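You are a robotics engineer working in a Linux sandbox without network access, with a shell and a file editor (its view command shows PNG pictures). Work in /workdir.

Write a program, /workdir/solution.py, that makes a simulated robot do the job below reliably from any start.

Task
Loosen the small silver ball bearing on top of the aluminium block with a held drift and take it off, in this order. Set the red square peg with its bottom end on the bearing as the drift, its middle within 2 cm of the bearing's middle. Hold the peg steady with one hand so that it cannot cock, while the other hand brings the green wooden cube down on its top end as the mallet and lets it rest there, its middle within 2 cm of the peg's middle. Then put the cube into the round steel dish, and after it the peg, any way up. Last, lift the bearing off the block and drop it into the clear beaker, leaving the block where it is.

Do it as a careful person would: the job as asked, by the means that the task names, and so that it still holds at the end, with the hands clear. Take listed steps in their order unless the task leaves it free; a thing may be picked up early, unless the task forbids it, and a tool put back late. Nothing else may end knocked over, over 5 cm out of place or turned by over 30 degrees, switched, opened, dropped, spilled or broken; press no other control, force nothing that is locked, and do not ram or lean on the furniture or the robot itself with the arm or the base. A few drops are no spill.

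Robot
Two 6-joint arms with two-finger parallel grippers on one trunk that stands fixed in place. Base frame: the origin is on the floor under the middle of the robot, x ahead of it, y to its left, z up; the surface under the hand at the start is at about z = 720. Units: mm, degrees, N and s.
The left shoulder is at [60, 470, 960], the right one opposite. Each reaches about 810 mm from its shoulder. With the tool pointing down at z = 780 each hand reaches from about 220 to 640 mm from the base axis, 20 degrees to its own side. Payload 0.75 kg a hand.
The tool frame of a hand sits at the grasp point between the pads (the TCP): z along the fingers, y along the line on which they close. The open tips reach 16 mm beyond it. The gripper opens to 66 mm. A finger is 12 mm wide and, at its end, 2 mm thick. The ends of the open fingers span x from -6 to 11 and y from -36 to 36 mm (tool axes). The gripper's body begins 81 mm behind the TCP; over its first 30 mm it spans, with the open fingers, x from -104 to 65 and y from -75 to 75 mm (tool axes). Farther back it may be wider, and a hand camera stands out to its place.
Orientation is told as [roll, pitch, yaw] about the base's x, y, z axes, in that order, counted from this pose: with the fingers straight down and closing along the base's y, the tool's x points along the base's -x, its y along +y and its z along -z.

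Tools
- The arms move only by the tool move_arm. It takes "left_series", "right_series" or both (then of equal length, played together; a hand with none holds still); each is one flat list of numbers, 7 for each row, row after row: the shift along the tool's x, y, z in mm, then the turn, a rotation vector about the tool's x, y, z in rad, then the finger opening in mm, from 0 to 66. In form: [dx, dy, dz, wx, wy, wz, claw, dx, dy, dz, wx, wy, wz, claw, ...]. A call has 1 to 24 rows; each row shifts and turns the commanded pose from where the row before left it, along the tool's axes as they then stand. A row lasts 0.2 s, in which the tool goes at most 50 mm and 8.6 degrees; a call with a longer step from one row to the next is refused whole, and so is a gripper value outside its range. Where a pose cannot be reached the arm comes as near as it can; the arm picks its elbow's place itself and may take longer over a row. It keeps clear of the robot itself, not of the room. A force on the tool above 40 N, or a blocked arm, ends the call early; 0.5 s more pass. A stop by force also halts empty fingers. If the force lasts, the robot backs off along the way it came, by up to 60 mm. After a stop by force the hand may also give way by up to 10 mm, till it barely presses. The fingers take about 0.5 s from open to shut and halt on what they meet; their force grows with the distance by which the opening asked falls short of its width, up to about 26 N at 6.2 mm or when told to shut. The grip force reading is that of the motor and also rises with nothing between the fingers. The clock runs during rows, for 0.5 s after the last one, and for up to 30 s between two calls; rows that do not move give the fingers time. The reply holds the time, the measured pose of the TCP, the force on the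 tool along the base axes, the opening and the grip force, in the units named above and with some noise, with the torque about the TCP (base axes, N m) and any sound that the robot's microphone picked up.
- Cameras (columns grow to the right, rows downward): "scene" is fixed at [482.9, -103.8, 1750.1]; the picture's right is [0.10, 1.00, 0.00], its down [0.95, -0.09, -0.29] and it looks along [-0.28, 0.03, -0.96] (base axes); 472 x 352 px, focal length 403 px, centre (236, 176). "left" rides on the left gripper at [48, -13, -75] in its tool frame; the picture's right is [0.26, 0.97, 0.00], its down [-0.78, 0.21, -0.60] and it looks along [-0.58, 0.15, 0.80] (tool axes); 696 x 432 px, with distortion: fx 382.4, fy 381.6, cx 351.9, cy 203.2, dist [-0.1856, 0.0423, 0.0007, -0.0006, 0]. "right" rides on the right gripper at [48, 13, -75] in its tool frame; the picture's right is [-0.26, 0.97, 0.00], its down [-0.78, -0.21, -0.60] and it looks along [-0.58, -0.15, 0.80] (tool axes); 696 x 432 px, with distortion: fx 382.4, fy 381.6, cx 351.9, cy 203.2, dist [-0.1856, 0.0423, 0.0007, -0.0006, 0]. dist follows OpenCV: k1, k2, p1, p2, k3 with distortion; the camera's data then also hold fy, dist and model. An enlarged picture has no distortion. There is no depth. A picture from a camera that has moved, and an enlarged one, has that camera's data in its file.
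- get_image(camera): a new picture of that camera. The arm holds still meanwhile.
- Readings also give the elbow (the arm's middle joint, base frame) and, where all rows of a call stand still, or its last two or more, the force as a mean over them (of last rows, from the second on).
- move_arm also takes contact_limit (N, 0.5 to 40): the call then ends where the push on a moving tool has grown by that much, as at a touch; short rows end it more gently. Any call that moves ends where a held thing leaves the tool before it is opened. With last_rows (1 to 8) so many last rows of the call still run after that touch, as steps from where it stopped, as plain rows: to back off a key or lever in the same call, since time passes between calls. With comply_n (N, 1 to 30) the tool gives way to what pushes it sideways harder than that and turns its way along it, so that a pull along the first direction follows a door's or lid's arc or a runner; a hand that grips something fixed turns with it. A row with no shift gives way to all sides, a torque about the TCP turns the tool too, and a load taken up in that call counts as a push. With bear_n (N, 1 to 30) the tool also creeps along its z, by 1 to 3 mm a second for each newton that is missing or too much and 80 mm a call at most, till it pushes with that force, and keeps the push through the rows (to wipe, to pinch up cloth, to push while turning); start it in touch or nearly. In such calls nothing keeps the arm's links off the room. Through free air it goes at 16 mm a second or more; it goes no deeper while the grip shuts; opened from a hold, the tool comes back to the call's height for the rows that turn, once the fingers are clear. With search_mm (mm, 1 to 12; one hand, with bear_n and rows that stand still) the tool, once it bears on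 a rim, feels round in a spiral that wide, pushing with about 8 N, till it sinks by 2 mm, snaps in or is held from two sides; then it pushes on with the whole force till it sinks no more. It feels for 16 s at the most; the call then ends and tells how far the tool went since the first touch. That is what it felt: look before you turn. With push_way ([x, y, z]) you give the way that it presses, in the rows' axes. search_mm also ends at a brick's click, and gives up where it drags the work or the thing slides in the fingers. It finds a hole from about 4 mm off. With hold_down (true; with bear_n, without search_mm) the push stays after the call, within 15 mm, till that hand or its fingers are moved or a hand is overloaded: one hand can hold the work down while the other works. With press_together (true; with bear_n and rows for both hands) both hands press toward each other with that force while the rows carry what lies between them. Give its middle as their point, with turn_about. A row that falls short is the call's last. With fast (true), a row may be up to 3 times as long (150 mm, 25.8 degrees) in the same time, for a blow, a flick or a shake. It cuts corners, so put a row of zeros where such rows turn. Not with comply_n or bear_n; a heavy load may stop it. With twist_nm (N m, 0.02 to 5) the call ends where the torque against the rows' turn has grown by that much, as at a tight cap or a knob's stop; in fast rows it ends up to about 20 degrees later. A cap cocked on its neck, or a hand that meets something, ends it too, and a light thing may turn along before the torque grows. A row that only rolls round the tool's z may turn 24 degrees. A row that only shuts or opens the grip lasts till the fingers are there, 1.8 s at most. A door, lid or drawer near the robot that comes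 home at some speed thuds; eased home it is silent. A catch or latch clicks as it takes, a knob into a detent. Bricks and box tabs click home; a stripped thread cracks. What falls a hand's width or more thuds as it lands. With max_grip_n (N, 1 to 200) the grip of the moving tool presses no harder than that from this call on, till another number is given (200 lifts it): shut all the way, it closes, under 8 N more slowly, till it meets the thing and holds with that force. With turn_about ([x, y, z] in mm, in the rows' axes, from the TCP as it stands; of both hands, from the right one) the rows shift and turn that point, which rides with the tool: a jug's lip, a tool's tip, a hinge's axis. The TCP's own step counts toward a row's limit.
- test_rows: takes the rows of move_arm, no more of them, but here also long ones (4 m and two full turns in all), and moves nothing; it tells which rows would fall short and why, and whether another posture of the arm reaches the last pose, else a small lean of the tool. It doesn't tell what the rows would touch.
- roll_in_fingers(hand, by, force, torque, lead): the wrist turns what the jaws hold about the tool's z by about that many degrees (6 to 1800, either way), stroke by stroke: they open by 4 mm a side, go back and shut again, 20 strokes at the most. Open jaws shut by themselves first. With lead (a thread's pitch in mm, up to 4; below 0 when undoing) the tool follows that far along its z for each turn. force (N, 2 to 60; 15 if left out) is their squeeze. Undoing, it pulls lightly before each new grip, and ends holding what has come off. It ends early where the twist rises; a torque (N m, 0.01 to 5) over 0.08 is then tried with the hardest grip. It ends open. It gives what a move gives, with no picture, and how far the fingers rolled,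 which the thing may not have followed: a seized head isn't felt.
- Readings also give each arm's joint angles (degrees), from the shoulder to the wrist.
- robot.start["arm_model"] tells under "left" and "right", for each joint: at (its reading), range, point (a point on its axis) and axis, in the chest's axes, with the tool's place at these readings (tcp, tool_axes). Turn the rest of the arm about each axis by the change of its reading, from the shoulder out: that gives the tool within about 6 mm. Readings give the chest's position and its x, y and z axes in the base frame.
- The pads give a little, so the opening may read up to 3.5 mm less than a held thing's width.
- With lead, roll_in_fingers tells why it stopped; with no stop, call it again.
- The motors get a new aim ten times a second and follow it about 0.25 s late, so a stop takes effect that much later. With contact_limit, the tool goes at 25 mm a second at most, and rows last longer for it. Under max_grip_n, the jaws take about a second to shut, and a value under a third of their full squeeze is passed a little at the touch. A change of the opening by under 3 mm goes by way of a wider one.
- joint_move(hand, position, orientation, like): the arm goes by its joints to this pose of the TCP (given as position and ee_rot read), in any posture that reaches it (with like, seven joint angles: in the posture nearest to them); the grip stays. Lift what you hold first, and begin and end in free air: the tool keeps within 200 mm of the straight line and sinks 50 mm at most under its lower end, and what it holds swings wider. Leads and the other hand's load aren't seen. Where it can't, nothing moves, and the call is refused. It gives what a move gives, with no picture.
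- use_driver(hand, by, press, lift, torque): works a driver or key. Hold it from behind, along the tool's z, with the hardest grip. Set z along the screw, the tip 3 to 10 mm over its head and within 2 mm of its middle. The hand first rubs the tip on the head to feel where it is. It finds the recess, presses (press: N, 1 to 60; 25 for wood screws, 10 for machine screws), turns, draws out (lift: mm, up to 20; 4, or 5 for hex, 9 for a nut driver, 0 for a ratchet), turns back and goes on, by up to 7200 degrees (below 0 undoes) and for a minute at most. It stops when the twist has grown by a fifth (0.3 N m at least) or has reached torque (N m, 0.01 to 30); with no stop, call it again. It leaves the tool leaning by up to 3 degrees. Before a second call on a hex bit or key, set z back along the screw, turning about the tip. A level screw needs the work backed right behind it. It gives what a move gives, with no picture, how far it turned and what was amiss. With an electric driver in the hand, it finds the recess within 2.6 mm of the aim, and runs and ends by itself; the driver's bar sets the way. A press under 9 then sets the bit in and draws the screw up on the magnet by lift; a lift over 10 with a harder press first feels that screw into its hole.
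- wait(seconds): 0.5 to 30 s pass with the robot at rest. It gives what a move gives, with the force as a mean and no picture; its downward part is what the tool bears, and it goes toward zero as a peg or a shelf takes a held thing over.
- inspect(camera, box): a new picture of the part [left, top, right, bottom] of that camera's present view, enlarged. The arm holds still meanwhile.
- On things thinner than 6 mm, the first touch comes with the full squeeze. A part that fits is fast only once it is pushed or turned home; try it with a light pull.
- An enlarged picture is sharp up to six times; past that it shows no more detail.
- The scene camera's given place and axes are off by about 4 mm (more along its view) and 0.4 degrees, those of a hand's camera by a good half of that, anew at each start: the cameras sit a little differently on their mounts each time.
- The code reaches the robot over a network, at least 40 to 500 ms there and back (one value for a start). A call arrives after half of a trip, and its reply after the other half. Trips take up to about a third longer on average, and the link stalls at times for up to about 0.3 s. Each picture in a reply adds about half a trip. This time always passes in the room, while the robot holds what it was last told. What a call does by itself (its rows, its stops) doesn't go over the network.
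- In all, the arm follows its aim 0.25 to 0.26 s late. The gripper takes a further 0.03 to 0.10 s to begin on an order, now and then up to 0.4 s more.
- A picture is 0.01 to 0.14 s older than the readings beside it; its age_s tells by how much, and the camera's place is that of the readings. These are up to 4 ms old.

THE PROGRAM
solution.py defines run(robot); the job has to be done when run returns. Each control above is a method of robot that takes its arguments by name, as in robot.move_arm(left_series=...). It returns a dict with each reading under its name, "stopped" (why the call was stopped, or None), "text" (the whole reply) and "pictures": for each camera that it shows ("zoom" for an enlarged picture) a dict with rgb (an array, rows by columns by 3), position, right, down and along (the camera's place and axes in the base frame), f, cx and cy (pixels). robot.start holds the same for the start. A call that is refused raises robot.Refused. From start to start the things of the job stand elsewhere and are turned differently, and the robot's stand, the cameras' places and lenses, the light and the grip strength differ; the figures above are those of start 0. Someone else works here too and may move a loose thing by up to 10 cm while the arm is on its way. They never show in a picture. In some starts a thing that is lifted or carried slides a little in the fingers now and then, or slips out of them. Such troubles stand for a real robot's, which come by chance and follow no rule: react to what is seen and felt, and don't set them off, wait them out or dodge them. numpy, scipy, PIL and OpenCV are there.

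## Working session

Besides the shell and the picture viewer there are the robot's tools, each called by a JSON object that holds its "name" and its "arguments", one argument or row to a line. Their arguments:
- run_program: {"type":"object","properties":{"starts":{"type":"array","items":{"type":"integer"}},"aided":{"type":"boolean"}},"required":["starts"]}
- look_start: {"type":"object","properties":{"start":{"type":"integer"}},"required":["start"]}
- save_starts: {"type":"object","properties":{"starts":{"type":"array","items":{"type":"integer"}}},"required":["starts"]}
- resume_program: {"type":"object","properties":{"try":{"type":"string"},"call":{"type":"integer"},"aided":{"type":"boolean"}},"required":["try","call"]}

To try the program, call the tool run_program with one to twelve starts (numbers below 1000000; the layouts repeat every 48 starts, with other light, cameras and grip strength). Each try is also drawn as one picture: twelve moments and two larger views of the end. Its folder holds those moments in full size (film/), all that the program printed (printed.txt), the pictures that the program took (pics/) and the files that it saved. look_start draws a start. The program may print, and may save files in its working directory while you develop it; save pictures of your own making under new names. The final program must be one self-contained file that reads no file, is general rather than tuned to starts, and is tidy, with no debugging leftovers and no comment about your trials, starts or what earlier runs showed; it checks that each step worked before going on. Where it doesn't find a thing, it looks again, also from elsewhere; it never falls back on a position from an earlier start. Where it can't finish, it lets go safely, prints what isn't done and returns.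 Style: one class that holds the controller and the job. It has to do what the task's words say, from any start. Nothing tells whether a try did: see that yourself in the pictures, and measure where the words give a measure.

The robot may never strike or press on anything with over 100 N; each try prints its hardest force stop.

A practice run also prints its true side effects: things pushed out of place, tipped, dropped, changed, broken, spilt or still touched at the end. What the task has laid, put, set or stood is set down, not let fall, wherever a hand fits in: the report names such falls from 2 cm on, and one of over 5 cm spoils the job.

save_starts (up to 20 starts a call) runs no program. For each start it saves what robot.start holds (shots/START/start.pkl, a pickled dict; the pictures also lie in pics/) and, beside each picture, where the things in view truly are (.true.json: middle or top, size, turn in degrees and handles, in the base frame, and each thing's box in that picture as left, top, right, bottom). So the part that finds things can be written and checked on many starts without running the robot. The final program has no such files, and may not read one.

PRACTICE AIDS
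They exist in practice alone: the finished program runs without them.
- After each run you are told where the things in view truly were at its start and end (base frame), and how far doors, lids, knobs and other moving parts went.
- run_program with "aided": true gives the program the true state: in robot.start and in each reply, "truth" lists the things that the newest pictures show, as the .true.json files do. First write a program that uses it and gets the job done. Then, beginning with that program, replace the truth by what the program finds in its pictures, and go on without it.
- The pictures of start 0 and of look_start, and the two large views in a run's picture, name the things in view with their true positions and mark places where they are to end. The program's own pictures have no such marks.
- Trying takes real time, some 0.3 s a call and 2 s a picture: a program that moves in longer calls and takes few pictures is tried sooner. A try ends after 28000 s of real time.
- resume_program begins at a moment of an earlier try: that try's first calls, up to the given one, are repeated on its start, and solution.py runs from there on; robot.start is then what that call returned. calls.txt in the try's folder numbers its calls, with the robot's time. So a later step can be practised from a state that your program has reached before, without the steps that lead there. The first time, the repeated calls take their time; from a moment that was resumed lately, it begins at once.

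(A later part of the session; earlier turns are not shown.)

```bash
cd /workdir; sed -n 330,820p job.py
```

```text
        sideways = [ny * gx[..., c] - nx * gy[..., c] for c in channels]
        if kind in (PLAIN, CREASE):
            across, along = np.hypot(*outward), np.hypot(*sideways)
        else:
            across, along = outward[0] * (1 if kind == DARK else -1), sideways[0]
    return np.maximum(across - 0.7 * np.abs(along), 0)


def sweep(view, edges, reach, count):
    """The best scores and shifts, within reach pixels, of an outline laid over the picture."""
    blur = round(float(np.clip(0.8 * edges.scale, 0.75, 3)) * 2) / 2
    total = np.zeros((2 * reach + 1, 2 * reach + 1), np.float32)
    sectors = np.round(np.arctan2(*edges.normals.T[::-1]) * 8 / np.pi).astype(int) % 16
    counted = edges.kinds != CREASE
    for (x, y), sector, kind in zip(np.round(edges.pixels[counted]).astype(int),
                                    sectors[counted], edges.kinds[counted]):
        key = blur, kind, sector % 8 if kind in (PLAIN, LINE) else sector
        if key not in view.cache:
            nx, ny = turn(2, sector * 22.5)[:2, 0].tolist()
            strength = edge_strength(*slopes(view, blur), nx, ny, kind)
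            view.cache[key] = strength / (strength + 0.12)
        top, left = max(y - reach, 0), max(x - reach, 0)
        patch = view.cache[key][top:y + reach + 1, left:x + reach + 1]
        top, left = top - y + reach, left - x + reach
        total[top:top + patch.shape[0], left:left + patch.shape[1]] += patch
    peaks = np.argwhere(total == cv2.dilate(total, np.ones((7, 7), np.uint8)))
    peaks = peaks[np.argsort(-total[tuple(peaks.T)])[:count]]
    return [(total[tuple(p)] / (counted.sum() + 4), p[::-1] - reach) for p in peaks]


def nearest_edges(view, edges, reach):
    """For each outline point, the offset along its normal to an edge, and that edge's clarity."""
    steps = np.arange(-reach, reach + 0.1, 0.5)
    grid = (edges.pixels[:, None] + steps[:, None] * edges.normals[:, None]).astype(np.float32)
    strength = np.zeros(grid.shape[:2])
    for kind in np.unique(edges.kinds):
        rows = edges.kinds == kind
        blur = np.clip(edges.scale, 0.75, 3) if kind == LINE else 1
        samples = [cv2.remap(image, grid[rows], None, cv2.INTER_LINEAR) for image in slopes(view, blur)]
        strength[rows] = edge_strength(*samples, *edges.normals[rows].T[..., None], kind)
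    peak = np.zeros(strength.shape)
    a, b, c = strength[:, :-2], strength[:, 1:-1], strength[:, 2:]
    peak[:, 1:-1] = b * ((b >= a) & (b >= c))
    k = np.clip((peak * np.exp(-0.5 * (steps / reach) ** 2)).argmax(1), 1, len(steps) - 2)
    a, b, c = (strength[np.arange(len(k)), k + i] for i in (-1, 0, 1))
    offsets = steps[k] + np.clip(0.25 * (a - c) / np.minimum(a - 2 * b + c, -1e-6), -0.5, 0.5)
    best = peak[np.arange(len(k)), k]
    return offsets, best ** 2 / (best ** 2 + 0.04 ** 2)


def pixel_motion(view, T, points):
    """How the pixels of a thing's points move as its pose T is nudged: (n, 2, 6)."""
    pixels = project(view, apply(T, points))
    return np.stack([project(view, apply(nudge(T, 0.01 * e), points)) - pixels
                     for e in np.eye(6)], -1) / 0.01


def fit_noise(name, T):
    """The covariance of what an outline fit gets wrong, for a thing at T from the camera."""
    side, depth, angle = {'fingers': (0.1, 0.002, 0.1), 'dish': (1.2, 0.02, 3), 'beaker': (1., 0.025, 3),
                          'bearing': (0.3, 0.03, 4)}.get(name, (0.3, 0.01, 1.))
    ray = T[:3, 3]
    noise = np.diag([side + 0.0007 * np.linalg.norm(ray)] * 3 + [angle] * 3) ** 2
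    noise[:3, :3] += depth ** 2 * np.outer(ray, ray)
    return noise


class Job:
    """The controller of both arms, and the job that it does with them."""

    def __init__(self, robot):
        self.robot = robot
        self.q, self.width = {}, {}
        self.read(robot.start)
        self.command = {}
        self.opening = dict.fromkeys(HANDS, WIDE_OPEN)
        self.friction = {hand: np.zeros(6) for hand in HANDS}
        self.trim = {hand: np.zeros((2, 6)) for hand in HANDS}
        self.load = dict.fromkeys(HANDS)    # what each hand carries
        self.holder = None                  # the hand that steadies the peg
        self.struck = False
        self.last_place = {}
        self.random = np.random.default_rng(0)

        # The filter keeps six numbers for each key: joint offsets, or a nudge of base[key].
        spreads = {'scene': [5, 5, 6, 0.45, 0.45, 0.45]}
        self.base = {'scene': self.camera_pose(robot.start['pictures']['scene'])}
        for hand in HANDS:
            spreads[hand, 'joints'] = [1.2, 1.5, 1.5, 2.5, 2.5, 2.5]
            spreads[hand, 'flex'] = [1, 1, 1, 0.3, 0.3, 0.3]
            spreads[hand, 'mount'] = [2, 2, 3.5, 0.35, 0.35, 0.35]
            self.base[hand, 'flex'] = np.eye(4)
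            self.base[hand, 'mount'] = (inverse(self.tool_reading(robot.start, hand))
                                        @ self.camera_pose(robot.start['pictures'][hand]))
        spreads.update({name: [0] * 6 for name in SIZE})
        self.slot = {key: slice(6 * i, 6 * i + 6) for i, key in enumerate(spreads)}
        self.mean = np.zeros(6 * len(spreads))
        self.cov = np.diag(np.concatenate(list(spreads.values())) ** 2)

    # -------------------------------------------------------------- readings

    def read(self, reply):
        for hand in HANDS:
            self.q[hand] = np.delete(np.array(reply[hand + '_joint angles'], float), 2)
            self.width[hand] = float(reply[hand + '_gripper_width'])

    @staticmethod
    def tool_reading(reply, hand):
        R = Rotation.from_euler('xyz', reply[hand + '_ee_rot'], degrees=True).as_matrix()
        return pose(np.array(reply[hand + '_position']), R @ TOOL_DOWN)

    @staticmethod
    def camera_pose(picture):
        axes = np.column_stack([picture['right'], picture['down'], picture['along']])
        return pose(np.array(picture['position']), Rotation.from_matrix(axes).as_matrix())

    # ---------------------------------------------------------------- belief

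    def estimate(self, key):
        return nudge(self.base[key], self.mean[self.slot[key]])

    def tool(self, hand, q=None):
        """The true pose of the tool at the joint readings q, by default the present ones."""
        q = (self.q[hand] if q is None else q) + self.mean[self.slot[hand, 'joints']]
        return arm_chain(hand, q)[0] @ self.estimate((hand, 'flex'))

    def solve(self, hand, T):
        """The joint readings at which the tool truly stands at T."""
        q = arm_joints(hand, T @ inverse(self.estimate((hand, 'flex'))))
        return q - self.mean[self.slot[hand, 'joints']]

    def eye(self, camera):
        if camera == 'scene':
            return self.estimate('scene')
        return self.tool(camera) @ self.estimate((camera, 'mount'))

    def carrier(self, name):
        return next((hand for hand in HANDS if self.load[hand] == name), None)

    def where(self, name):
        hand = self.carrier(name)
        return self.tool(hand) @ self.estimate(name) if hand else self.estimate(name)

    def standing(self):
        """The things that have been found and are not being carried."""
        return [name for name in SIZE if name in self.base and not self.carrier(name)]

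    def sensitivity(self, function):
        """How the pose that function returns depends on the filter's numbers."""
        moved = []
        for i in range(len(self.mean)):
            self.mean[i] += 0.01
            moved.append(function())
            self.mean[i] -= 0.01
        return difference(np.array(moved), function()).T / 0.01

    def restart(self, name, T, spread, link=None):
        """Take T as a thing's pose; link carries over how it hangs together with the rest."""
        slot = self.slot[name]
        carry = np.eye(len(self.mean))
        carry[slot] = 0 if link is None else link
        self.cov = carry @ self.cov @ carry.T
        self.base[name], self.mean[slot] = T, 0
        self.loosen(name, spread)

    def loosen(self, key, spread):
        self.cov[self.slot[key], self.slot[key]] += np.diag(np.square(spread))

    def forget_flex(self, hand, distance, angle):
        """The arm's bending is known only near the posture where it was seen."""
        slot = self.slot[hand, 'flex']
        kept = np.exp(-distance / 300 - angle / 60)
        self.mean[slot] *= kept
        self.cov[slot] *= kept
        self.cov[:, slot] *= kept
        self.loosen((hand, 'flex'), np.sqrt(1 - kept ** 2) * np.array([1, 1, 1, 0.3, 0.3, 0.3]))

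    def attach(self, hand, name):
        """The thing now rides with the tool, centred and squared by the fingers."""
        def relative():
            return inverse(self.tool(hand)) @ self.where(name)
        grip, link = relative(), self.sensitivity(relative)
        grip[1, 3] = 0
        if name in BOXES:
            across = grip[:3, np.abs(grip[1, :3]).argmax()]
            tilt = np.cross(across * np.sign(across[1]), [0, 1, 0])
            grip = nudge(grip, np.concatenate([np.zeros(3), np.degrees(tilt)]))
        self.restart(name, grip, [1, 0.5, 1, 1.5, 1.5, 1], link * [[1], [0], [1], [0], [1], [0]])
        self.load[hand] = name

    def detach(self, hand, target):
        """The thing now rests on or in the target, below where the hand had it."""
        name = self.load[hand]
        T, link = self.where(name), self.sensitivity(lambda: self.where(name))
        self.load[hand] = None
        R = levelled(name, T[:3, :3])
        T = pose(np.append(T[:2, 3], self.surface(target) + half_height(name, R)), R)
        self.restart(name, T, [1.5, 1.5, 0.5, 0.3, 0.3, 2], link * [[1], [1], [0], [0], [0], [1]])

    def surface(self, support):
        """The height at which things rest on or in the support."""
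        if support not in SIZE or support in FLOOR:
            return TABLE + FLOOR.get(support, 0)
        T = self.where(support)
        return T[2, 3] + half_height(support, T[:3, :3])

    def over(self, point, support):
        """Whether the point lies within the support's footprint."""
        T = self.where(support)
        if support in WALL:
            return np.linalg.norm(point[:2] - T[:2, 3]) < WALL[support][0]
        local = T[:3, :3].T @ np.append(point[:2] - T[:2, 3], 0)
        return bool(np.all(np.abs(local) < SIZE[support] / 2))

    def rests_on(self, name, support):
        """Whether the thing is believed to rest on or in the support."""
        if not {name, support} <= set(self.standing()):
            return False
        T = self.where(name)
        gap = T[2, 3] - half_height(name, T[:3, :3]) - self.surface(support)
        return self.over(T[:3, 3], support) and -4 < gap < (12 if support in WALL else 4)

    def supports(self, name):
        """What a thing may be found on or in, the topmost first."""
        possible = {'cube': ('peg', 'bearing', 'block', 'dish'), 'peg': ('bearing', 'block', 'dish', 'beaker'),
                    'bearing': ('block', 'dish', 'beaker')}.get(name, ())
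        return [support for support in possible if support in self.standing()]

    # ---------------------------------------------------------------- seeing

    def photograph(self, camera, box=None):
        if box is None:
            picture = self.robot.get_image(camera=camera)['pictures'][camera]
        else:
            picture = self.robot.inspect(camera=camera, box=box)['pictures']['zoom']
        return self.view_of(camera, picture)

    @staticmethod
    def view_of(camera, picture):
        return SimpleNamespace(
            camera=camera, rgb=picture['rgb'], size=np.array(picture['rgb'].shape[1::-1]),
            focal=np.array([picture['f'], picture.get('fy', picture['f'])]),
            centre=np.array([picture['cx'], picture['cy']]),
            dist=picture.get('dist', np.zeros(5)), cache={})

    def enlarge(self, camera, name, point):
        """An enlarged picture round a point, or None if the camera doesn't see there."""
        view = self.view_of(camera, self.robot.start['pictures'][camera])
        local = apply(inverse(self.eye(camera)), point[None])[0]
        if not in_picture(view, local):
            return None
        half_rows = max((SIZE[name].max() / 2 + 28) * view.focal[0] / local[2], view.size[1] / 12)
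        half = np.minimum(half_rows * view.size / view.size[1], view.size / 2)
        middle = np.clip(project(view, local), half, view.size - half)
        return self.photograph(camera, np.concatenate([middle - half, middle + half]).astype(int).tolist())

    def blockers(self, name, camera, q=None):
        """The spheres and boxes that may hide a thing, with the camera's arm at q."""
        spheres, boxes = [], [(other, self.where(other)) for other in self.standing()]
        for hand in HANDS:
            joints = q if hand == camera and q is not None else self.q[hand]
            T = self.tool(hand, joints)
            fingers = finger_spheres(self.width[hand])
            spheres.append(np.column_stack([apply(T, fingers[:, :3]), fingers[:, 3]]))
            if hand != camera:
                centres, radii = self.arm_spheres(hand, joints)
                spheres.append(np.column_stack([centres, radii]))
            if self.load[hand]:
                boxes.append((self.load[hand], T @ self.estimate(self.load[hand])))
        if name == 'fingers':
            spheres = [np.zeros((0, 4))]
        return np.concatenate(spheres), [box for box in boxes if box[0] not in (name, 'beaker')]

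    @staticmethod
    def hidden(points, eye, blockers):
        """Which of the points the blockers hide from the eye."""
        spheres, boxes = blockers
        length = np.linalg.norm(points - eye, axis=1)
        rays, offsets = (points - eye) / length[:, None], spheres[:, :3] - eye
        along = rays @ offsets.T
        miss = np.sum(offsets ** 2, 1) - along ** 2
        hidden = np.any((miss < (spheres[:, 3] + 0.006 * along) ** 2)
                        & (along > 0) & (along < length[:, None]), 1)
        for name, T in boxes:
            start, ends = apply(inverse(T), eye[None]), apply(inverse(T), points)
            if name == 'dish':
                share = (SIZE[name][2] / 2 - ends[:, 2:]) / (start[:, 2:] - ends[:, 2:])
                crossing = ends + share * (start - ends)
                inside = [np.linalg.norm(p[:, :2], axis=1) < 70 for p in (ends, crossing)]
                hidden |= (share[:, 0] > 0.02) & (inside[0] != inside[1])
                continue
            half = SIZE[name] / 2 + [0.7, 0.7, 0]
            a, b = (-half - start) / (ends - start + 1e-9), (half - start) / (ends - start + 1e-9)
            enter, leave = np.minimum(a, b).max(1), np.maximum(a, b).min(1)
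            hidden |= (enter < leave) & (enter > 0) & (enter < 1 - 3 / length)
        return hidden

    def edges(self, view, name, T, eye, blockers):
        """The part of a thing's outline that should show, for its pose T from the camera."""
        points, directions, normals, kinds = outline(name, inverse(T)[:3, 3], self.width.get(view.camera))
        local = apply(T, points)
        shown = in_picture(view, local)
        if blockers:
            walls = [('dish', eye @ T)] if name == 'dish' else []
            shown &= ~self.hidden(apply(eye, local), eye[:3, 3], (blockers[0], blockers[1] + walls))
        pixels = project(view, local)
        across = unit(project(view, apply(T, points + 0.2 * directions)) - pixels)[:, ::-1] * [1, -1]
        outward = project(view, apply(T, points + 0.2 * normals)) - pixels
        across *= np.where(np.sum(across * outward, 1, keepdims=True) < 0, -1, 1)
        return SimpleNamespace(
            points=points[shown], pixels=pixels[shown], normals=across[shown], kinds=kinds[shown],
            count=np.sum(shown & (kinds != CREASE)), share=shown[kinds != CREASE].mean(),
            scale=view.focal[0] / np.linalg.norm(T[:3, 3]))

    def refine(self, view, name, guess, x, spread, eye, blockers):
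        """Fit the outline to the picture from the nudge x on; spread is the nudge's prior."""
        prior = np.linalg.inv(spread)
        for stage in (4, 3, 2, 1.5, 1, 1):
            edges = self.edges(view, name, nudge(guess, x), eye, blockers)
            if edges.count < 8:
                return None
            slack = max(0.8, edges.scale * (0.9 if name in WALL else 0.3))
            reach = np.ceil(max(2 * slack, min(stage * edges.scale, 3 * stage)) + 0.5)
            offsets, clarity = nearest_edges(view, edges, reach)
            J = np.einsum('ni,nij->nj', edges.normals, pixel_motion(view, nudge(guess, x), edges.points))
            start, misfit = x, offsets
            for _ in range(4):
                weights = clarity / (1 + (misfit / max(slack, reach / 2.5)) ** 2) ** 2
                weights *= min(1, 40 / len(weights)) / (0.7 * slack) ** 2
                information = J.T @ (J * weights[:, None]) + prior
                x = np.linalg.solve(information, J.T @ (weights * (offsets + J @ start)))
                misfit = offsets - J @ (x - start)
        agreement = (clarity * np.exp(-0.5 * (misfit / slack) ** 2))[edges.kinds != CREASE]
        return SimpleNamespace(guess=guess, nudge=x, cov=np.linalg.inv(information), edges=edges,
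                               quality=agreement.sum() / (edges.count + 3), surprise=x @ prior @ x)

    def match(self, view, name, guesses, spread):
        """The best fit of a thing near any of the guessed poses from the camera, or None."""
        eye, blockers = self.eye(view.camera), self.blockers(name, view.camera)
        starts = []
        for guess in guesses:
            edges = self.edges(view, name, guess, eye, blockers)
            if edges.count < 8:
                continue
            J = pixel_motion(view, guess, edges.points).mean(0)
            scatter = J @ spread @ J.T + np.eye(2)
            reach = int(min(3.5 * np.sqrt(scatter.diagonal().max()), 130))
            for score, shift in sweep(view, edges, reach, 4):
                pull = np.linalg.solve(scatter, shift)
                starts.append((score - 0.008 * shift @ pull, guess, spread @ J.T @ pull))
        starts.sort(key=lambda start: -start[0])
        fits = [self.refine(view, name, guess, x, spread, eye, blockers)
                for score, guess, x in starts[:4] if score > starts[0][0] - 0.15]
        return max((fit for fit in fits if fit), key=lambda fit: fit.quality - 0.005 * fit.surprise, default=None)

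    def recognise(self, view, name, play=np.zeros(6)):
        """Fit a thing where it is believed to be, give or take play, and learn from the fit.

        Returns True if it is there, False if not, and None if too little of it would show.
        """
        def relative():
            thing = self.tool(view.camera) if name == 'fingers' else self.where(name)
            return inverse(self.eye(view.camera)) @ thing
        guess = relative()
        if guess[2, 3] < 30:
            return None
        edges = self.edges(view, name, guess, self.eye(view.camera), self.blockers(name, view.camera))
        if edges.share < 0.3 or edges.count < 14 or (name == 'bearing' and edges.scale < 0.9):
            return None
        cov = self.cov.copy()
        if name in SIZE:
            cov[self.slot[name], self.slot[name]] += np.diag(np.square(play))
        J = self.sensitivity(relative)
        spread = J @ cov @ J.T + fit_noise(name, guess)
        fit = self.match(view, name, [guess], spread)
        if not fit or fit.quality < GOOD_FIT or fit.surprise > 25:
            return False
        gain = cov @ J.T @ np.linalg.inv(spread)
        self.mean += gain @ fit.nudge
        cov -= gain @ (spread - fit.cov) @ gain.T
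        self.cov = (cov + cov.T) / 2
        return True

    def look(self, hand, aim=None):
        """Look with a hand's camera, at the aim last; tells for each thing whether it is there."""
        view = self.photograph(hand)
        held, seen = self.load[hand], {}
        if not held and hand != self.holder:
            self.recognise(view, 'fingers')
        if held in BOXES:
            seen[held] = (self.recognise(view, held, [1, 0.1, 1, 0.5, 1.5, 0.3])
                          or self.recognise(view, held, [7, 0.5, 7, 3, 12, 2]))
        for name in sorted(self.standing(), key=lambda name: name == aim):
            seen[name] = self.recognise(view, name, [0.2, 0.2, 0, 0, 0, 0.2])
        if seen.get(aim) is False:
            seen[aim] = self.recognise(view, aim, [6, 6, 0.5, 0.5, 0.5, 8])
        return seen

    def sightings(self, view, name):
        """The few places on the table or on a support that look most like the thing."""
        eye = self.eye(view.camera)
        tiles = [(np.array([x, y]), 'table') for x in range(210, 751, 60) for y in range(-510, 511, 60)]
        tiles += [(self.where(support)[:2, 3], support) for support in self.supports(name)]
        found = []
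        for (xy, support), R in itertools.product(tiles, resting_orientations(name, 22.5)):
            T = inverse(eye) @ pose(np.append(xy, self.surface(support) + half_height(name, R)), R)
            if not in_picture(view, T[:3, 3]):
                continue
            edges = self.edges(view, name, T, eye, None)
            if edges.count < 14:
                continue
            (score, shift), = sweep(view, edges, int((50 if support == 'dish' else 38) * edges.scale), 1)
            J = pixel_motion(view, T, np.zeros((1, 3)))[0, :, :3] @ eye[:2, :3].T
            found.append((score, (eye @ T)[:3, 3] + np.append(np.linalg.solve(J, shift), 0)))
        places, taken = [], [other for other in WALL if other in self.base and other not in self.supports(name)]
        for _, point in sorted(found, key=lambda entry: -entry[0]):
            if (len(places) < 5 and all(np.linalg.norm(point - place) > 45 for place in places)
                    and all(self.distance(other, point) > 12 and not self.over(point, other) for other in taken)):
                places.append(point)
        return places

    def resting_poses(self, name, eye, point):
        """The poses in which the thing could rest on the line of sight through a point."""
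        poses = []
        for R in resting_orientations(name, 10):
            for support in self.supports(name) + ['table']:
                height = self.surface(support) + half_height(name, R)
                centre = eye + (point - eye) * (height - eye[2]) / (point[2] - eye[2])
                if support == 'table' or self.over(centre, support):
                    poses.append(pose(centre, R))
                    break
        return np.array(poses)

    def examine(self, camera, name, point):
        """Look closely for a thing round a point, and take up its pose if it is there."""
        view = self.enlarge(camera, name, point)
        if view is None:
            return False
        eye = self.eye(camera)
        to_camera = np.kron(np.eye(2), eye[:3, :3].T)
        for play in ([12, 12, 1, 1, 1, 8], [12, 12, 8, 12, 12, 12]):
            guesses = inverse(eye) @ self.resting_poses(name, eye[:3, 3], point)
            spread = to_camera @ np.diag(np.square(play)) @ to_camera.T + fit_noise(name, guesses[0])
            fit = self.match(view, name, guesses, spread)
            if fit and fit.quality > GOOD_FIT + 0.1:
                break
        else:
            return False
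        T = eye @ nudge(fit.guess, fit.nudge)
        if play[3] > 1 and name in ('cube', 'peg'):
            self.restart(name, T, [10, 10, 8, 10, 10, 10])
        else:
            poses = self.resting_poses(name, eye[:3, 3], T[:3, 3])
            centre = poses[apart(poses, T)[1].argmin(), :3, 3]
            self.restart(name, pose(centre, levelled(name, T[:3, :3])), [10, 10, 0.5, 0.3, 0.3, 10])
        if not self.recognise(view, name):
            del self.base[name]
        return name in self.base

    def find(self, camera, name):
        """Search a camera's picture for a thing; the belief stays as it was if it isn't found."""
        before = dict(self.base), self.mean.copy(), self.cov.copy()
        if name in self.base:
            self.last_place[name] = self.where(name)[:3, 3]
            del self.base[name]
        likely = [self.last_place[name]] if name in self.last_place else []
        if name == 'bearing':
            likely += [np.append(self.where(support)[:2, 3], self.surface(support) + 3.5)
                       for support in self.supports(name)]
        if not (any(self.examine(camera, name, place) for place in likely)
                or any(self.examine(camera, name, place)
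                       for place in self.sightings(self.photograph(camera), name))):
            self.base, self.mean, self.cov = before
            return False
        T = self.where(name)
        if name == 'peg' and abs(T[2, 2]) < 0.7 and likely and T[:3, 2] @ (T[:3, 3] - likely[0]) < 0:
            # A peg that has toppled points away from where it stood.
            self.base[name] = self.base[name] @ pose(np.zeros(3), turn(0, 180))
        return True

    def still_there(self, name, view=None):
        """Check a thing in the scene camera, without learning; None if it is hidden."""
        before = self.mean.copy(), self.cov.copy()
        view = view or self.enlarge('scene', name, self.where(name)[:3, 3])
        answer = view and self.recognise(view, name, [1.5, 1.5, 0.5, 0.5, 0.5, 2])
        self.mean, self.cov = before
        return answer

    def glance(self):
        """Stop the step if the scene camera shows that a thing has been moved."""
        view = self.photograph('scene')
```

```bash
cd /workdir; sed -n 820,1388p job.py
```

```text
        view = self.photograph('scene')
        for name in self.standing():
            if self.still_there(name, view) is False and self.still_there(name) is False:
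                before = dict(self.base), self.mean.copy(), self.cov.copy()
                former = self.where(name)
                if self.find('scene', name) and apart(self.where(name), former)[0] > 12:
                    raise RuntimeError(f'the {name} has been moved')
                self.base, self.mean, self.cov = before

    def search(self, name):
        """Find a thing with the scene camera, or else with the hands from several places."""
        if self.find('scene', name):
            return
        self.base.pop(name, None)
        for y, hand in itertools.product((470, 300, 130), HANDS):
            self.travel(hand, lookout(hand, y))
            self.look(hand)
            found = self.find(hand, name)
            self.park(hand)
            if found or self.find('scene', name):
                return
        raise RuntimeError(f'the {name} is nowhere to be seen')

    def survey(self):
        """Make sure of where everything is, and let both hands' cameras take their bearings."""
        for name in ('dish', 'beaker', 'block', 'peg', 'cube', 'bearing'):
            if not self.carrier(name) and (name not in self.base or self.still_there(name) is False):
                self.search(name)
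        for hand in HANDS:
            self.look(hand)

    # -------------------------------------------------------------- planning

    def arm_spheres(self, hand, q):
        """Centres and radii of spheres that fill an arm, up to the roots of its fingers."""
        tool, elbow, wrist = arm_chain(hand, q + self.mean[self.slot[hand, 'joints']])
        body, steps = body_spheres(hand), np.arange(6)[:, None] / 6
        links = [a[..., None, :] + steps * (b - a)[..., None, :]
                 for a, b in ((elbow, wrist), (elbow, shoulder(hand)))]
        return (np.concatenate([apply(tool, body[:, :3])] + links, -2),
                np.concatenate([body[:, 3], np.full(12, 42.)]))

    def tip_spheres(self, hand, q, opening, load):
        """The same for the fingers and for their load, given as its name and grip."""
        spheres = finger_spheres(opening)
        if load and load[1] is not None:
            spheres = np.concatenate([spheres, load_spheres(*load)])
        return apply(self.tool(hand, q), spheres[:, :3]), spheres[:, 3]

    def burden(self, hand):
        """The present opening and load of a hand."""
        name = self.load[hand]
        return self.width[hand], name and (name, self.estimate(name))

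    def distance(self, name, points):
        local = (points - self.where(name)[:3, 3]) @ self.where(name)[:3, :3]
        half = SIZE[name] / 2
        if name in BOXES:
            return box_distance(local, -half, half)
        inner, outer = WALL.get(name, (-11, 11))
        section = np.stack([np.hypot(local[..., 0], local[..., 1]), local[..., 2]], -1)
        return box_distance(section, np.array([inner, -half[2]]), np.array([outer, half[2]]))

    def clearance(self, hand, q, opening, load=None, touch=()):
        """The free room round an arm in each posture; fingers and load may meet what touch names.

        With the other hand in touch, that hand is taken to have gone back to its lookout.
        """
        other = OTHER[hand]
        their_q = arm_joints(other, lookout(other)) if other in touch else self.q[other]
        their_centres, their_radii = map(np.concatenate, zip(
            self.arm_spheres(other, their_q), self.tip_spheres(other, their_q, *self.burden(other))))
        least = np.full(len(q), np.inf)
        for (centres, radii), spared in ((self.arm_spheres(hand, q), ()),
                                         (self.tip_spheres(hand, q, opening, load), touch)):
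            gaps = [box_distance(centres, *box) for box in (PLINTH, MONITOR, TOWER)]
            gaps += [self.distance(name, centres) for name in self.standing()
                     if name not in spared and not (load and name == load[0])]
            if 'table' not in spared:
                gaps += [centres[..., 2] - TABLE, box_distance(centres, *DESK_CLUTTER)]
            gap = np.min(gaps, axis=0)
            near = box_distance(centres, their_centres.min(0), their_centres.max(0)) < 120
            gap[near] = np.minimum(gap[near], (cdist(centres[near], their_centres) - their_radii).min(1))
            least = np.minimum(least, (gap - radii).min(-1))
        return least

    def rate(self, hand, T, hover, opening, load=None, touch=()):
        """The cost of each tool pose in T together with the pose from which it is reached."""
        q, q_hover = self.solve(hand, T), self.solve(hand, hover)
        cost = strain(q) + 0.5 * strain(q_hover)
        for joints, weight in ((q, 4), (q_hover, 2)):
            usable = np.isfinite(cost)
            room = self.clearance(hand, joints[usable], opening, load, touch)
            cost[usable] += weight * shortfall(room, 2, 22)
        return cost

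    def detour(self, hand, T):
        """A small cost for poses far from the hand's present one."""
        distance, angle = apart(T, self.tool(hand))
        return np.minimum(distance / 20 + angle / 10, 1) * 0.8 + distance / 2000 + angle / 600

    def rate_grasps(self, hand, name, T, steady=False):
        """Tool poses that grasp a thing standing at T, with their costs."""
        if name == 'bearing':
            closing = turn(2, np.arange(0, 360, 15))[..., 0]
        else:
            closing = [s * axis for axis in T[:3, :2 if name == 'peg' else 3].T
                       for s in (-1, 1) if abs(axis[2]) < 0.75]
        tilts = np.arange(-65, 66, 5)
        tilts = tilts[np.abs(tilts) >= 50] if steady else tilts[np.abs(tilts) <= 55]
        downward = [unit(y * y[2] - UP) for y in closing]
        R = np.concatenate([np.column_stack([np.cross(y, z), y, z]) @ turn(1, -tilts)
                            for y, z in zip(closing, downward)])
        tilts = np.tile(tilts, len(closing))
        if name == 'bearing':
            rise = (apply(pose(np.zeros(3), R), PINCH - [[x, 0, TIP_Z] for x in TIP_X])[..., 2].max(1) - 3.5)
        elif name == 'peg':
            rise = -8 if steady else 2 + 16 * T[2, 2] ** 2
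        else:
            rise = 4
        tools = pose(T[:3, 3] + np.multiply.outer(rise, UP) - R @ PINCH, R)
        touch = (name, 'table', OTHER[hand] if steady else None, 'block' if name == 'bearing' else None)
        gone = (name, None) if steady else None
        cost = self.rate(hand, tools, backed_off(tools), APPROACH_OPENING[name], gone, touch)
        if steady:
            # The holder comes from its own side, and low, to leave room for the mallet.
            inward = unit(tools[:, :2, 2]) @ [0, SIDE[hand]]
            return tools, cost + shortfall(inward, 0, 0.9) + ((np.abs(tilts) - 62) / 12) ** 2
        return tools, cost + ((tilts - 5) / (25 if name == 'bearing' else 45)) ** 2

    def mallet_hand(self):
        return self.carrier('cube') or ('left' if self.where('cube')[1, 3] > 20 else 'right')

    def goals(self, name, target):
        """The poses in which a thing may be set down on or in the target, with their costs."""
        stances = [(np.eye(3), 0)]
        if name == 'peg':
            stances += [(turn(0, 180), 2)] + ([] if target == 'bearing' else [(turn(1, 90), 0.5)])
        if target == 'table':
            spots = [((x, y), abs(y) / 150 + abs(x - 400) / 300)
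                     for x in range(300, 541, 60) for y in range(-180, 181, 60)]
        else:
            middle = self.where(target)[:2, 3]
            spots = [(middle, 0.5)]
            if target == 'dish':
                spots += [(middle + (20 if name == 'cube' else 28) * way, 0)
                          for way in turn(2, np.arange(0, 360, 30))[:, :2, 0]]
        yaws = np.arange(0, 360, 10 if len(spots) == 1 else 15)
        yaw_costs = np.zeros(len(yaws))
        if (name, target) == ('peg', 'bearing'):
            centre = np.append(spots[0][0], self.surface(target) + SIZE[name][2] / 2)
            yaw_costs = np.tile([self.rate_grasps(OTHER[self.mallet_hand()], name, pose(centre, R), True)[1].min()
                                 for R in turn(2, yaws[:len(yaws) // 4])], 4)
        poses = [pose(np.append(xy, self.surface(target) + half_height(name, R)), turn(2, yaws) @ R)
                 for (R, _), (xy, _) in itertools.product(stances, spots)]
        costs = [a + b + yaw_costs for (_, a), (_, b) in itertools.product(stances, spots)]
        return np.concatenate(poses), np.concatenate(costs)

    def rate_goals(self, hand, name, grip, target, goals):
        """The tool poses for letting go of a thing held with that grip, with their costs."""
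        if target == 'beaker':
            choices = np.array(list(itertools.product(range(0, 360, 20), (-10, 0, 10, 25, 40), (12, 6, 0, -8))))
            azimuth, tilt, depth = choices.T
            R = turn(2, azimuth) @ turn(1, -tilt) @ TOOL_DOWN
            tools = pose(self.where(target)[:3, 3] + np.outer(47.5 - depth, UP) - R @ grip[:3, 3], R)
            cost, touch = (12 - depth) / 5 + np.abs(tilt) / 20, ()
        else:
            tools, cost = goals[0] @ inverse(grip), goals[1]
            touch = {'bearing': ('bearing', 'block'), 'dish': ('table',)}.get(target, (target,))
            low = apply(tools, finger_spheres(RELEASE_OPENING[name])[:, :3])[..., 2].min(1)
            cost = np.where(low > self.surface(target), cost, np.inf)
        return tools, cost + self.rate(hand, tools, shifted(tools, 30 * UP),
                                       RELEASE_OPENING[name], (name, grip), touch)

    def choose_grasp(self, name, target, hands):
        """The hand and tool pose that best serve to take a thing and to bring it to the target."""
        T, goals = self.where(name), self.goals(name, target)
        best, least = None, np.inf
        for hand in hands:
            tools, costs = self.rate_grasps(hand, name, T)
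            costs += self.detour(hand, tools)
            for i in np.argsort(costs)[:40]:
                if costs[i] < least:
                    cost = costs[i] + self.rate_goals(hand, name, inverse(tools[i]) @ T, target, goals)[1].min()
                    if cost < least:
                        best, least = (hand, tools[i]), cost
        return best

    def choose_goal(self, hand, target):
        """The best tool pose for letting go of the hand's load at the target, or None."""
        name = self.load[hand]
        tools, costs = self.rate_goals(hand, name, self.estimate(name), target, self.goals(name, target))
        costs += self.detour(hand, tools)
        return tools[costs.argmin()] if np.isfinite(costs.min()) else None

    def viewpoints(self, hand, name, near):
        """Tool poses not far from near, from which the hand's camera sees a thing; best first."""
        thing = self.where(name)
        top = thing[:3, 3] + UP * max(half_height(name, thing[:3, :3]) - 20, 0)
        spots = itertools.product((-80, -45, -15), (-70, 0, 70), (75, 115, 160, 210))
        turns = [turn(2, yaw) @ near[:3, :3] @ turn(1, pitch)
                 for yaw in (-30, 0, 30) for pitch in (-15, 0, 15, 35)]
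        tools = np.array([pose(top - R @ spot, R) for spot, R in itertools.product(spots, turns)])
        q = self.solve(hand, tools)
        distance, angle = apart(tools, near)
        costs = strain(q) + distance / 120 + angle / 50
        usable = np.isfinite(costs)
        costs[usable] += 3 * shortfall(self.clearance(hand, q[usable], *self.burden(hand)), 15, 40)
        view, rated = self.view_of(hand, self.robot.start['pictures'][hand]), []
        for i in np.argsort(costs)[:80]:
            if np.isfinite(costs[i]):
                eye = tools[i] @ self.estimate((hand, 'mount'))
                T = inverse(eye) @ thing
                share = self.edges(view, name, T, eye, self.blockers(name, hand, q[i])).share
                rim = np.abs(project(view, T[:3, 3]) * 2 / view.size - 1).max()
                slant = 1 + unit(thing[:3, 3] - eye[:3, 3])[2]
                if share > 0.35:
                    rated.append((costs[i] + 4 * (1 - share) + 4 * max(rim - 0.55, 0) + 3 * slant ** 2, i))
        return [tools[i] for _, i in sorted(rated)]

    def route(self, hand, goal):
        """A dense path of joint angles to the goal that keeps clear of everything."""
        start, burden = self.q[hand], self.burden(hand)

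        def raised(q, height):
            T = self.tool(hand, q)
            inward = unit((shoulder(hand) - T[:3, 3]) * [1, 1, 0])
            return self.solve(hand, shifted(T, height * UP + 0.3 * max(height - 50, 0) * inward))

        def rated(corners):
            corners = np.array([start, *corners, goal])
            if not np.all(np.isfinite(strain(corners[1:-1]))):
                return np.inf, None
            path = np.concatenate([np.linspace(a, b, int(np.abs(b - a).max() / 1.5) + 2)[1:]
                                   for a, b in zip(corners, corners[1:])])
            tools = self.tool(hand, np.vstack([start, path]))
            distance, angle = apart(tools[1:], tools[:-1])
            gone = np.cumsum(distance + angle)
            room = self.clearance(hand, path, *burden)
            wanted = np.minimum(np.minimum(ends[0] + gone / 5, ends[1] + (gone[-1] - gone) / 5), 30)
            if np.any(room < np.minimum(wanted - 4, 6)):
                return np.inf, None
            return gone[-1] / 100 + max(np.max(wanted - room) - 2, 0) / 3, path

        ends = self.clearance(hand, np.array([start, goal]), *burden)
        heights = (0, 50, 100, 170)
        options = [rated([raised(start, a), raised(goal, b)]) for a in heights for b in heights]
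        if all(path is None for _, path in options):
            middles = (start + goal) / 2 + self.random.normal(size=(60, 6)) * [15, 15, 15, 25, 20, 25]
            options = [rated([raised(start, 40), middle, raised(goal, 40)]) for middle in middles]
        path = min(options, key=lambda option: option[0])[1]
        if path is None:
            raise RuntimeError(f'the {hand} arm has no free way')
        return path

    # ---------------------------------------------------------------- moving

    def swing(self, hand, q):
        """Go by the robot's own joint move, which also makes the commanded pose known."""
        T = arm_chain(hand, q - joint_lag(hand, q)[0])[0]
        angles = Rotation.from_matrix(T[:3, :3] @ TOOL_DOWN).as_euler('xyz', degrees=True)
        self.command[hand], self.friction[hand] = T, np.zeros(6)
        self.read(self.robot.joint_move(hand=hand, position=T[:3, 3].tolist(), orientation=angles.tolist(),
                                        like=np.insert(q, 2, 0).tolist()))

    def send(self, hand, commands, openings):
        """Play commanded tool poses and finger openings, as rows."""
        rows, previous = [], self.command[hand]
        for command, opening in zip(commands, openings):
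            step = difference(command, previous)
            parts = int(max(np.linalg.norm(step[:3]) / 48, np.linalg.norm(step[3:]) / 8.3)) + 1
            for _ in range(parts):
                local = np.radians(previous[:3, :3].T @ step[3:] / parts)
                row = [*(previous[:3, :3].T @ step[:3] / parts), *local, opening]
                previous = nudge(previous, step / parts)
                rows.append(([float(value) for value in row], previous))
        for first in range(0, len(rows), 24):
            batch, before = rows[first:first + 24], self.tool(hand)
            reply = self.robot.move_arm(**{hand + '_series': [value for row, _ in batch for value in row]})
            self.command[hand], self.opening[hand] = batch[-1][1], batch[-1][0][6]
            self.read(reply)
            self.forget_flex(hand, *apart(self.tool(hand), before))
            if reply['stopped']:
                self.swing(hand, self.q[hand])
                raise RuntimeError(f"the {hand} arm was stopped ({reply['stopped']})")
            if self.load[hand] and self.opening[hand] == 0 and not self.grips(hand, self.load[hand]):
                raise RuntimeError(f'the {self.load[hand]} has slipped')

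    def follow(self, hand, path, pace, start=None):
        """Follow joint angles at up to pace mm a row, commanding ahead of sag and friction."""
        path = np.vstack([self.q[hand] if start is None else start, path])
        tools = arm_chain(hand, path)[0]
        distance, angle = apart(tools[1:], tools[:-1])
        effort = np.max([distance / pace, angle / 6, np.abs(np.diff(path, axis=0)).max(1) / 6], axis=0)
        effort = np.append(0, np.cumsum(effort))
        phases = np.linspace(0, np.pi, int(1.6 * effort[-1]) + 3)
        aims = np.column_stack([np.interp(effort[-1] * (1 - np.cos(phases)) / 2, effort, joint)
                                for joint in path.T])
        commands = []
        for before, q in zip(aims, aims[1:]):
            side = self.friction[hand] = np.clip(self.friction[hand] + (q - before) / 0.06, -1, 1)
            sag, band = joint_lag(hand, q)
            trim = (self.trim[hand] * [1 - side, 1 + side]).sum(0) / 2
            commands.append(arm_chain(hand, q - sag + band * side - trim)[0])
        self.send(hand, commands + commands[-1:], [self.opening[hand]] * (len(commands) + 1))

    def move(self, hand, path, pace):
        """Follow a path through free air, and learn from what it missed."""
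        self.follow(hand, path, pace)
        side = self.friction[hand]
        miss = np.clip(self.q[hand] - path[-1], -0.5, 0.5)
        self.trim[hand] = np.clip(self.trim[hand] + 0.4 * miss * [1 - side, 1 + side], -0.7, 0.7)

    def straight(self, hand, start, T):
        """The joint angles along the straight line from one tool pose to another."""
        path = self.solve(hand, np.array([nudge(start, share * difference(T, start))
                                          for share in np.linspace(0, 1, 7)[1:]]))
        if np.isnan(path).any():
            raise RuntimeError(f'the {hand} arm cannot reach that far')
        return path

    def reach(self, hand, T, within=1.2):
        """Go straight to a nearby pose, and correct a miss of more than within mm sideways."""
        for _ in range(3):
            self.move(hand, self.straight(hand, self.tool(hand), T), 10)
            miss = difference(self.tool(hand), T)
            if np.hypot(miss[0], miss[1]) < within and abs(miss[2]) < 2.5 * within:
                return

    def lower(self, hand, T):
        """Sink to a pose and on, until something underneath holds the hand back."""
        aim = shifted(T, 1.5 * UP)
        path = self.straight(hand, self.tool(hand), aim)
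        self.follow(hand, path, 4)
        for _ in range(7):
            height, start, further = self.tool(hand)[2, 3], path[-1], shifted(aim, -2 * UP)
            path, aim = self.straight(hand, aim, further), further
            self.follow(hand, path, 2, start)
            if height - self.tool(hand)[2, 3] < 0.7 and self.tool(hand)[2, 3] - aim[2, 3] > 1.5:
                return
        raise RuntimeError(f'the {hand} hand met nothing to rest on')

    def back_off(self, hand):
        """Draw the hand out of close quarters, the way that has most room."""
        T, burden = self.tool(hand), self.burden(hand)
        ways = [UP] if self.load[hand] else [UP, -T[:3, 2], unit(UP - T[:3, 2])]
        paths = [self.solve(hand, shifted(T, np.outer(np.arange(8, 49, 8), way))) for way in ways]
        paths = [path for path in paths if not np.isnan(path).any()]
        rooms = [self.clearance(hand, path, *burden) for path in paths]
        if paths:
            self.move(hand, paths[np.argmax([room.min() + room.mean() / 3 for room in rooms])], 10)

    def travel(self, hand, T, opening=WIDE_OPEN):
        """Go to a pose by a free route; empty fingers take on the opening once they are clear."""
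        distance, angle = apart(T, self.tool(hand))
        if distance + angle > 40 and self.clearance(hand, self.q[hand][None], *self.burden(hand))[0] < 14:
            self.back_off(hand)
        if not self.load[hand] and self.opening[hand] != opening:
            self.set_fingers(hand, [opening] * 2)
        goal = self.solve(hand, T)
        if np.isnan(goal).any():
            raise RuntimeError(f'the {hand} arm cannot reach that far')
        self.move(hand, self.route(hand, goal), 24 if self.load[hand] else 36)

    def park(self, hand):
        if apart(self.tool(hand), lookout(hand))[0] > 40:
            self.travel(hand, lookout(hand))

    def set_fingers(self, hand, openings):
        self.send(hand, [self.command[hand]] * len(openings), openings)

    def open_fingers(self, hand, opening):
        self.set_fingers(hand, [*np.arange(max(self.width[hand] - 3, 0), opening - 3, 4), opening, opening])

    def grips(self, hand, name):
        return -4.5 < self.width[hand] - SIZE[name][0] < 2.5

    # ----------------------------------------------------------------- steps

    def watch(self, hand, name, near):
        """Go where the hand's camera sees a thing, and make sure of its place."""
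        tried = []
        for T in self.viewpoints(hand, name, near):
            if len(tried) < 2 and all(apart(T, earlier)[0] > 50 for earlier in tried):
                tried.append(T)
                self.travel(hand, T)
                self.glance()
                if self.look(hand, name)[name]:
                    return
        raise RuntimeError(f'the {hand} camera does not see the {name} in its place')

    def grasp(self, hand, name, T):
        """Bring the fingers round a thing, guided by the hand's camera, and shut them."""
        hold = inverse(self.where(name)) @ T
        if sum(apart(T, self.tool(hand))) > 20:
            self.watch(hand, name, backed_off(T))
            self.travel(hand, backed_off(self.where(name) @ hold), APPROACH_OPENING[name])
            if self.look(hand, name)[name] is False:
                raise RuntimeError(f'the {name} is not where it was')
        above = 6 * UP if name == 'bearing' else 0
        for _ in range(3):
            self.reach(hand, shifted(self.where(name) @ hold, above))
            if self.look(hand, name)[name] is False:
                raise RuntimeError(f'the {name} is not between the fingers')
            if np.linalg.norm(difference(self.tool(hand), self.where(name) @ hold)[:2]) < 1.6:
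                break
        if name == 'bearing':
            self.lower(hand, self.where(name) @ hold)
        width = SIZE[name][0]
        self.set_fingers(hand, [*np.arange(width + 12, width - 9, -4), 0, 0])
        if not self.grips(hand, name):
            self.open_fingers(hand, APPROACH_OPENING[name])
            raise RuntimeError(f'the grasp of the {name} failed')

    def pick(self, name, target, hands=HANDS):
        """Lift a thing, held so that it can go to the target if that is possible; gives the hand."""
        hands = [hand for hand in hands if not self.load[hand] and hand != self.holder]
        choice = self.choose_grasp(name, target, hands) or self.choose_grasp(name, 'table', hands)
        if not choice:
            raise RuntimeError(f'no hand can get at the {name}')
        hand, T = choice
        self.grasp(hand, name, T)
        self.attach(hand, name)
        self.back_off(hand)
        self.look(hand)
        return hand

    def put(self, hand, target):
        """Set the hand's load down on or in the target and open the fingers, without leaving."""
        name = self.load[hand]

        def goal():
            T = self.choose_goal(hand, target)
            if T is None:
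                raise RuntimeError(f'the {hand} hand cannot bring the {name} to the {target}')
            return T

        if target != 'table':
            self.watch(hand, target, shifted(goal(), 30 * UP))
        for _ in range(3):
            self.travel(hand, shifted(goal(), 25 * UP))
            seen = self.look(hand, target)
            if seen.get(name) is False:
                raise RuntimeError(f'the {name} sits wrongly in the fingers')
            T = goal()
            if sum(apart(shifted(T, 25 * UP), self.tool(hand))) > 25:
                continue
            if target == 'beaker':
                self.reach(hand, shifted(T, 20 * UP))
                self.reach(hand, T, 2.5)
                break
            planned = T @ self.estimate(name)
            self.reach(hand, shifted(T, 9 * UP))
            self.lower(hand, T)
            self.look(hand)
            miss = difference(self.where(name), planned)
            if np.hypot(miss[0], miss[1]) < 4 and abs(miss[2]) < 5 and np.hypot(miss[3], miss[4]) < 5:
                break
            self.reach(hand, shifted(self.tool(hand), 20 * UP), 5)
        else:
            raise RuntimeError(f'the {name} would not settle on the {target}')
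        self.open_fingers(hand, RELEASE_OPENING[name])
        self.detach(hand, target)
        if target == 'beaker':
            self.loosen(name, [10, 10, 0, 0, 0, 0])
        elif self.look(hand, name)[name] is False:
            raise RuntimeError(f'the {name} did not stay on the {target}')

    def transfer(self, name, target, hands=HANDS):
        """Bring a thing to the target, by way of the table if one grasp won't do."""
        for _ in range(3):
            if self.rests_on(name, target):
                return
            hand = self.carrier(name) or self.pick(name, target, hands)
            self.put(hand, 'table' if self.choose_goal(hand, target) is None else target)
            self.park(hand)
            if self.still_there(name) is False:
                raise RuntimeError(f'the {name} is not where it was put')
        if not self.rests_on(name, target):
            raise RuntimeError(f'the {name} could not be brought to the {target}')

    def strike(self):
        """Hold the peg with one hand while the other brings the cube to rest on it."""
        mallet = self.mallet_hand()
        holder = OTHER[mallet]
        tools, costs = self.rate_grasps(holder, 'peg', self.where('peg'), steady=True)
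        if not np.isfinite(costs.min()):
            self.put(self.pick('peg', 'table'), 'table')
            raise RuntimeError('the peg could not be held as it stood')
        self.grasp(holder, 'peg', tools[costs.argmin()])
        self.holder = holder
        self.look(holder, 'peg')
        if not self.load[mallet]:
            self.pick('cube', 'peg', [mallet])
        self.put(mallet, 'peg')
        self.read(self.robot.wait(seconds=2))
        self.look(mallet, 'cube')
        if not (self.grips(holder, 'peg') and self.rests_on('cube', 'peg') and self.rests_on('peg', 'bearing')):
            raise RuntimeError('the cube does not rest on the held peg')
        self.struck = True

    def release_peg(self):
        hand, self.holder = self.holder, None
        if hand:
            self.open_fingers(hand, APPROACH_OPENING['peg'])
            self.park(hand)

    def work(self):
        """Do what is left of the job, in its order."""
        self.survey()
        if not self.struck:
            self.transfer('bearing', 'block')
            self.transfer('peg', 'bearing')
            self.strike()
        self.transfer('cube', 'dish')
        self.release_peg()
        self.transfer('peg', 'dish')
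        self.transfer('bearing', 'beaker')
        self.survey()
        if self.undone():
            raise RuntimeError('the last look shows that the job is not done')

    def undone(self):
        steps = [] if self.struck else ['striking the held peg on the bearing with the cube']
        return steps + [f'putting the {name} into the {target}'
                        for name, target in (('cube', 'dish'), ('peg', 'dish'), ('bearing', 'beaker'))
                        if not self.rests_on(name, target)]

    def withdraw(self):
        """After a setback: note what the hands have lost, and take them out of the way."""
        self.read(self.robot.wait(seconds=1))
        for hand in HANDS:
            name = self.load[hand]
            if name and not self.grips(hand, name) and not self.look(hand).get(name):
                self.last_place[name] = self.where(name)[:3, 3]
                self.load[hand] = None
                del self.base[name]
            if hand != self.holder:
                self.park(hand)
        self.release_peg()

    def give_up(self):
        """Set down whatever is still held, and tell what is not done."""
        for hand in HANDS:
            try:
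                if self.load[hand]:
                    self.put(hand, 'table')
                self.park(hand)
            except (RuntimeError, self.robot.Refused) as trouble:
                print(f'Could not clear the {hand} hand: {trouble}.')
        print('Not done:', '; '.join(self.undone()))

    def run(self):
        for hand in HANDS:
            self.swing(hand, arm_joints(hand, lookout(hand)))
        for attempt in range(10):
            try:
                if attempt:
                    self.withdraw()
                self.work()
                print('The job is done.')
                return
            except (RuntimeError, self.robot.Refused) as trouble:
                print(f'Setback: {trouble}.')
        self.give_up()


def run(robot):
    Job(robot).run()
```

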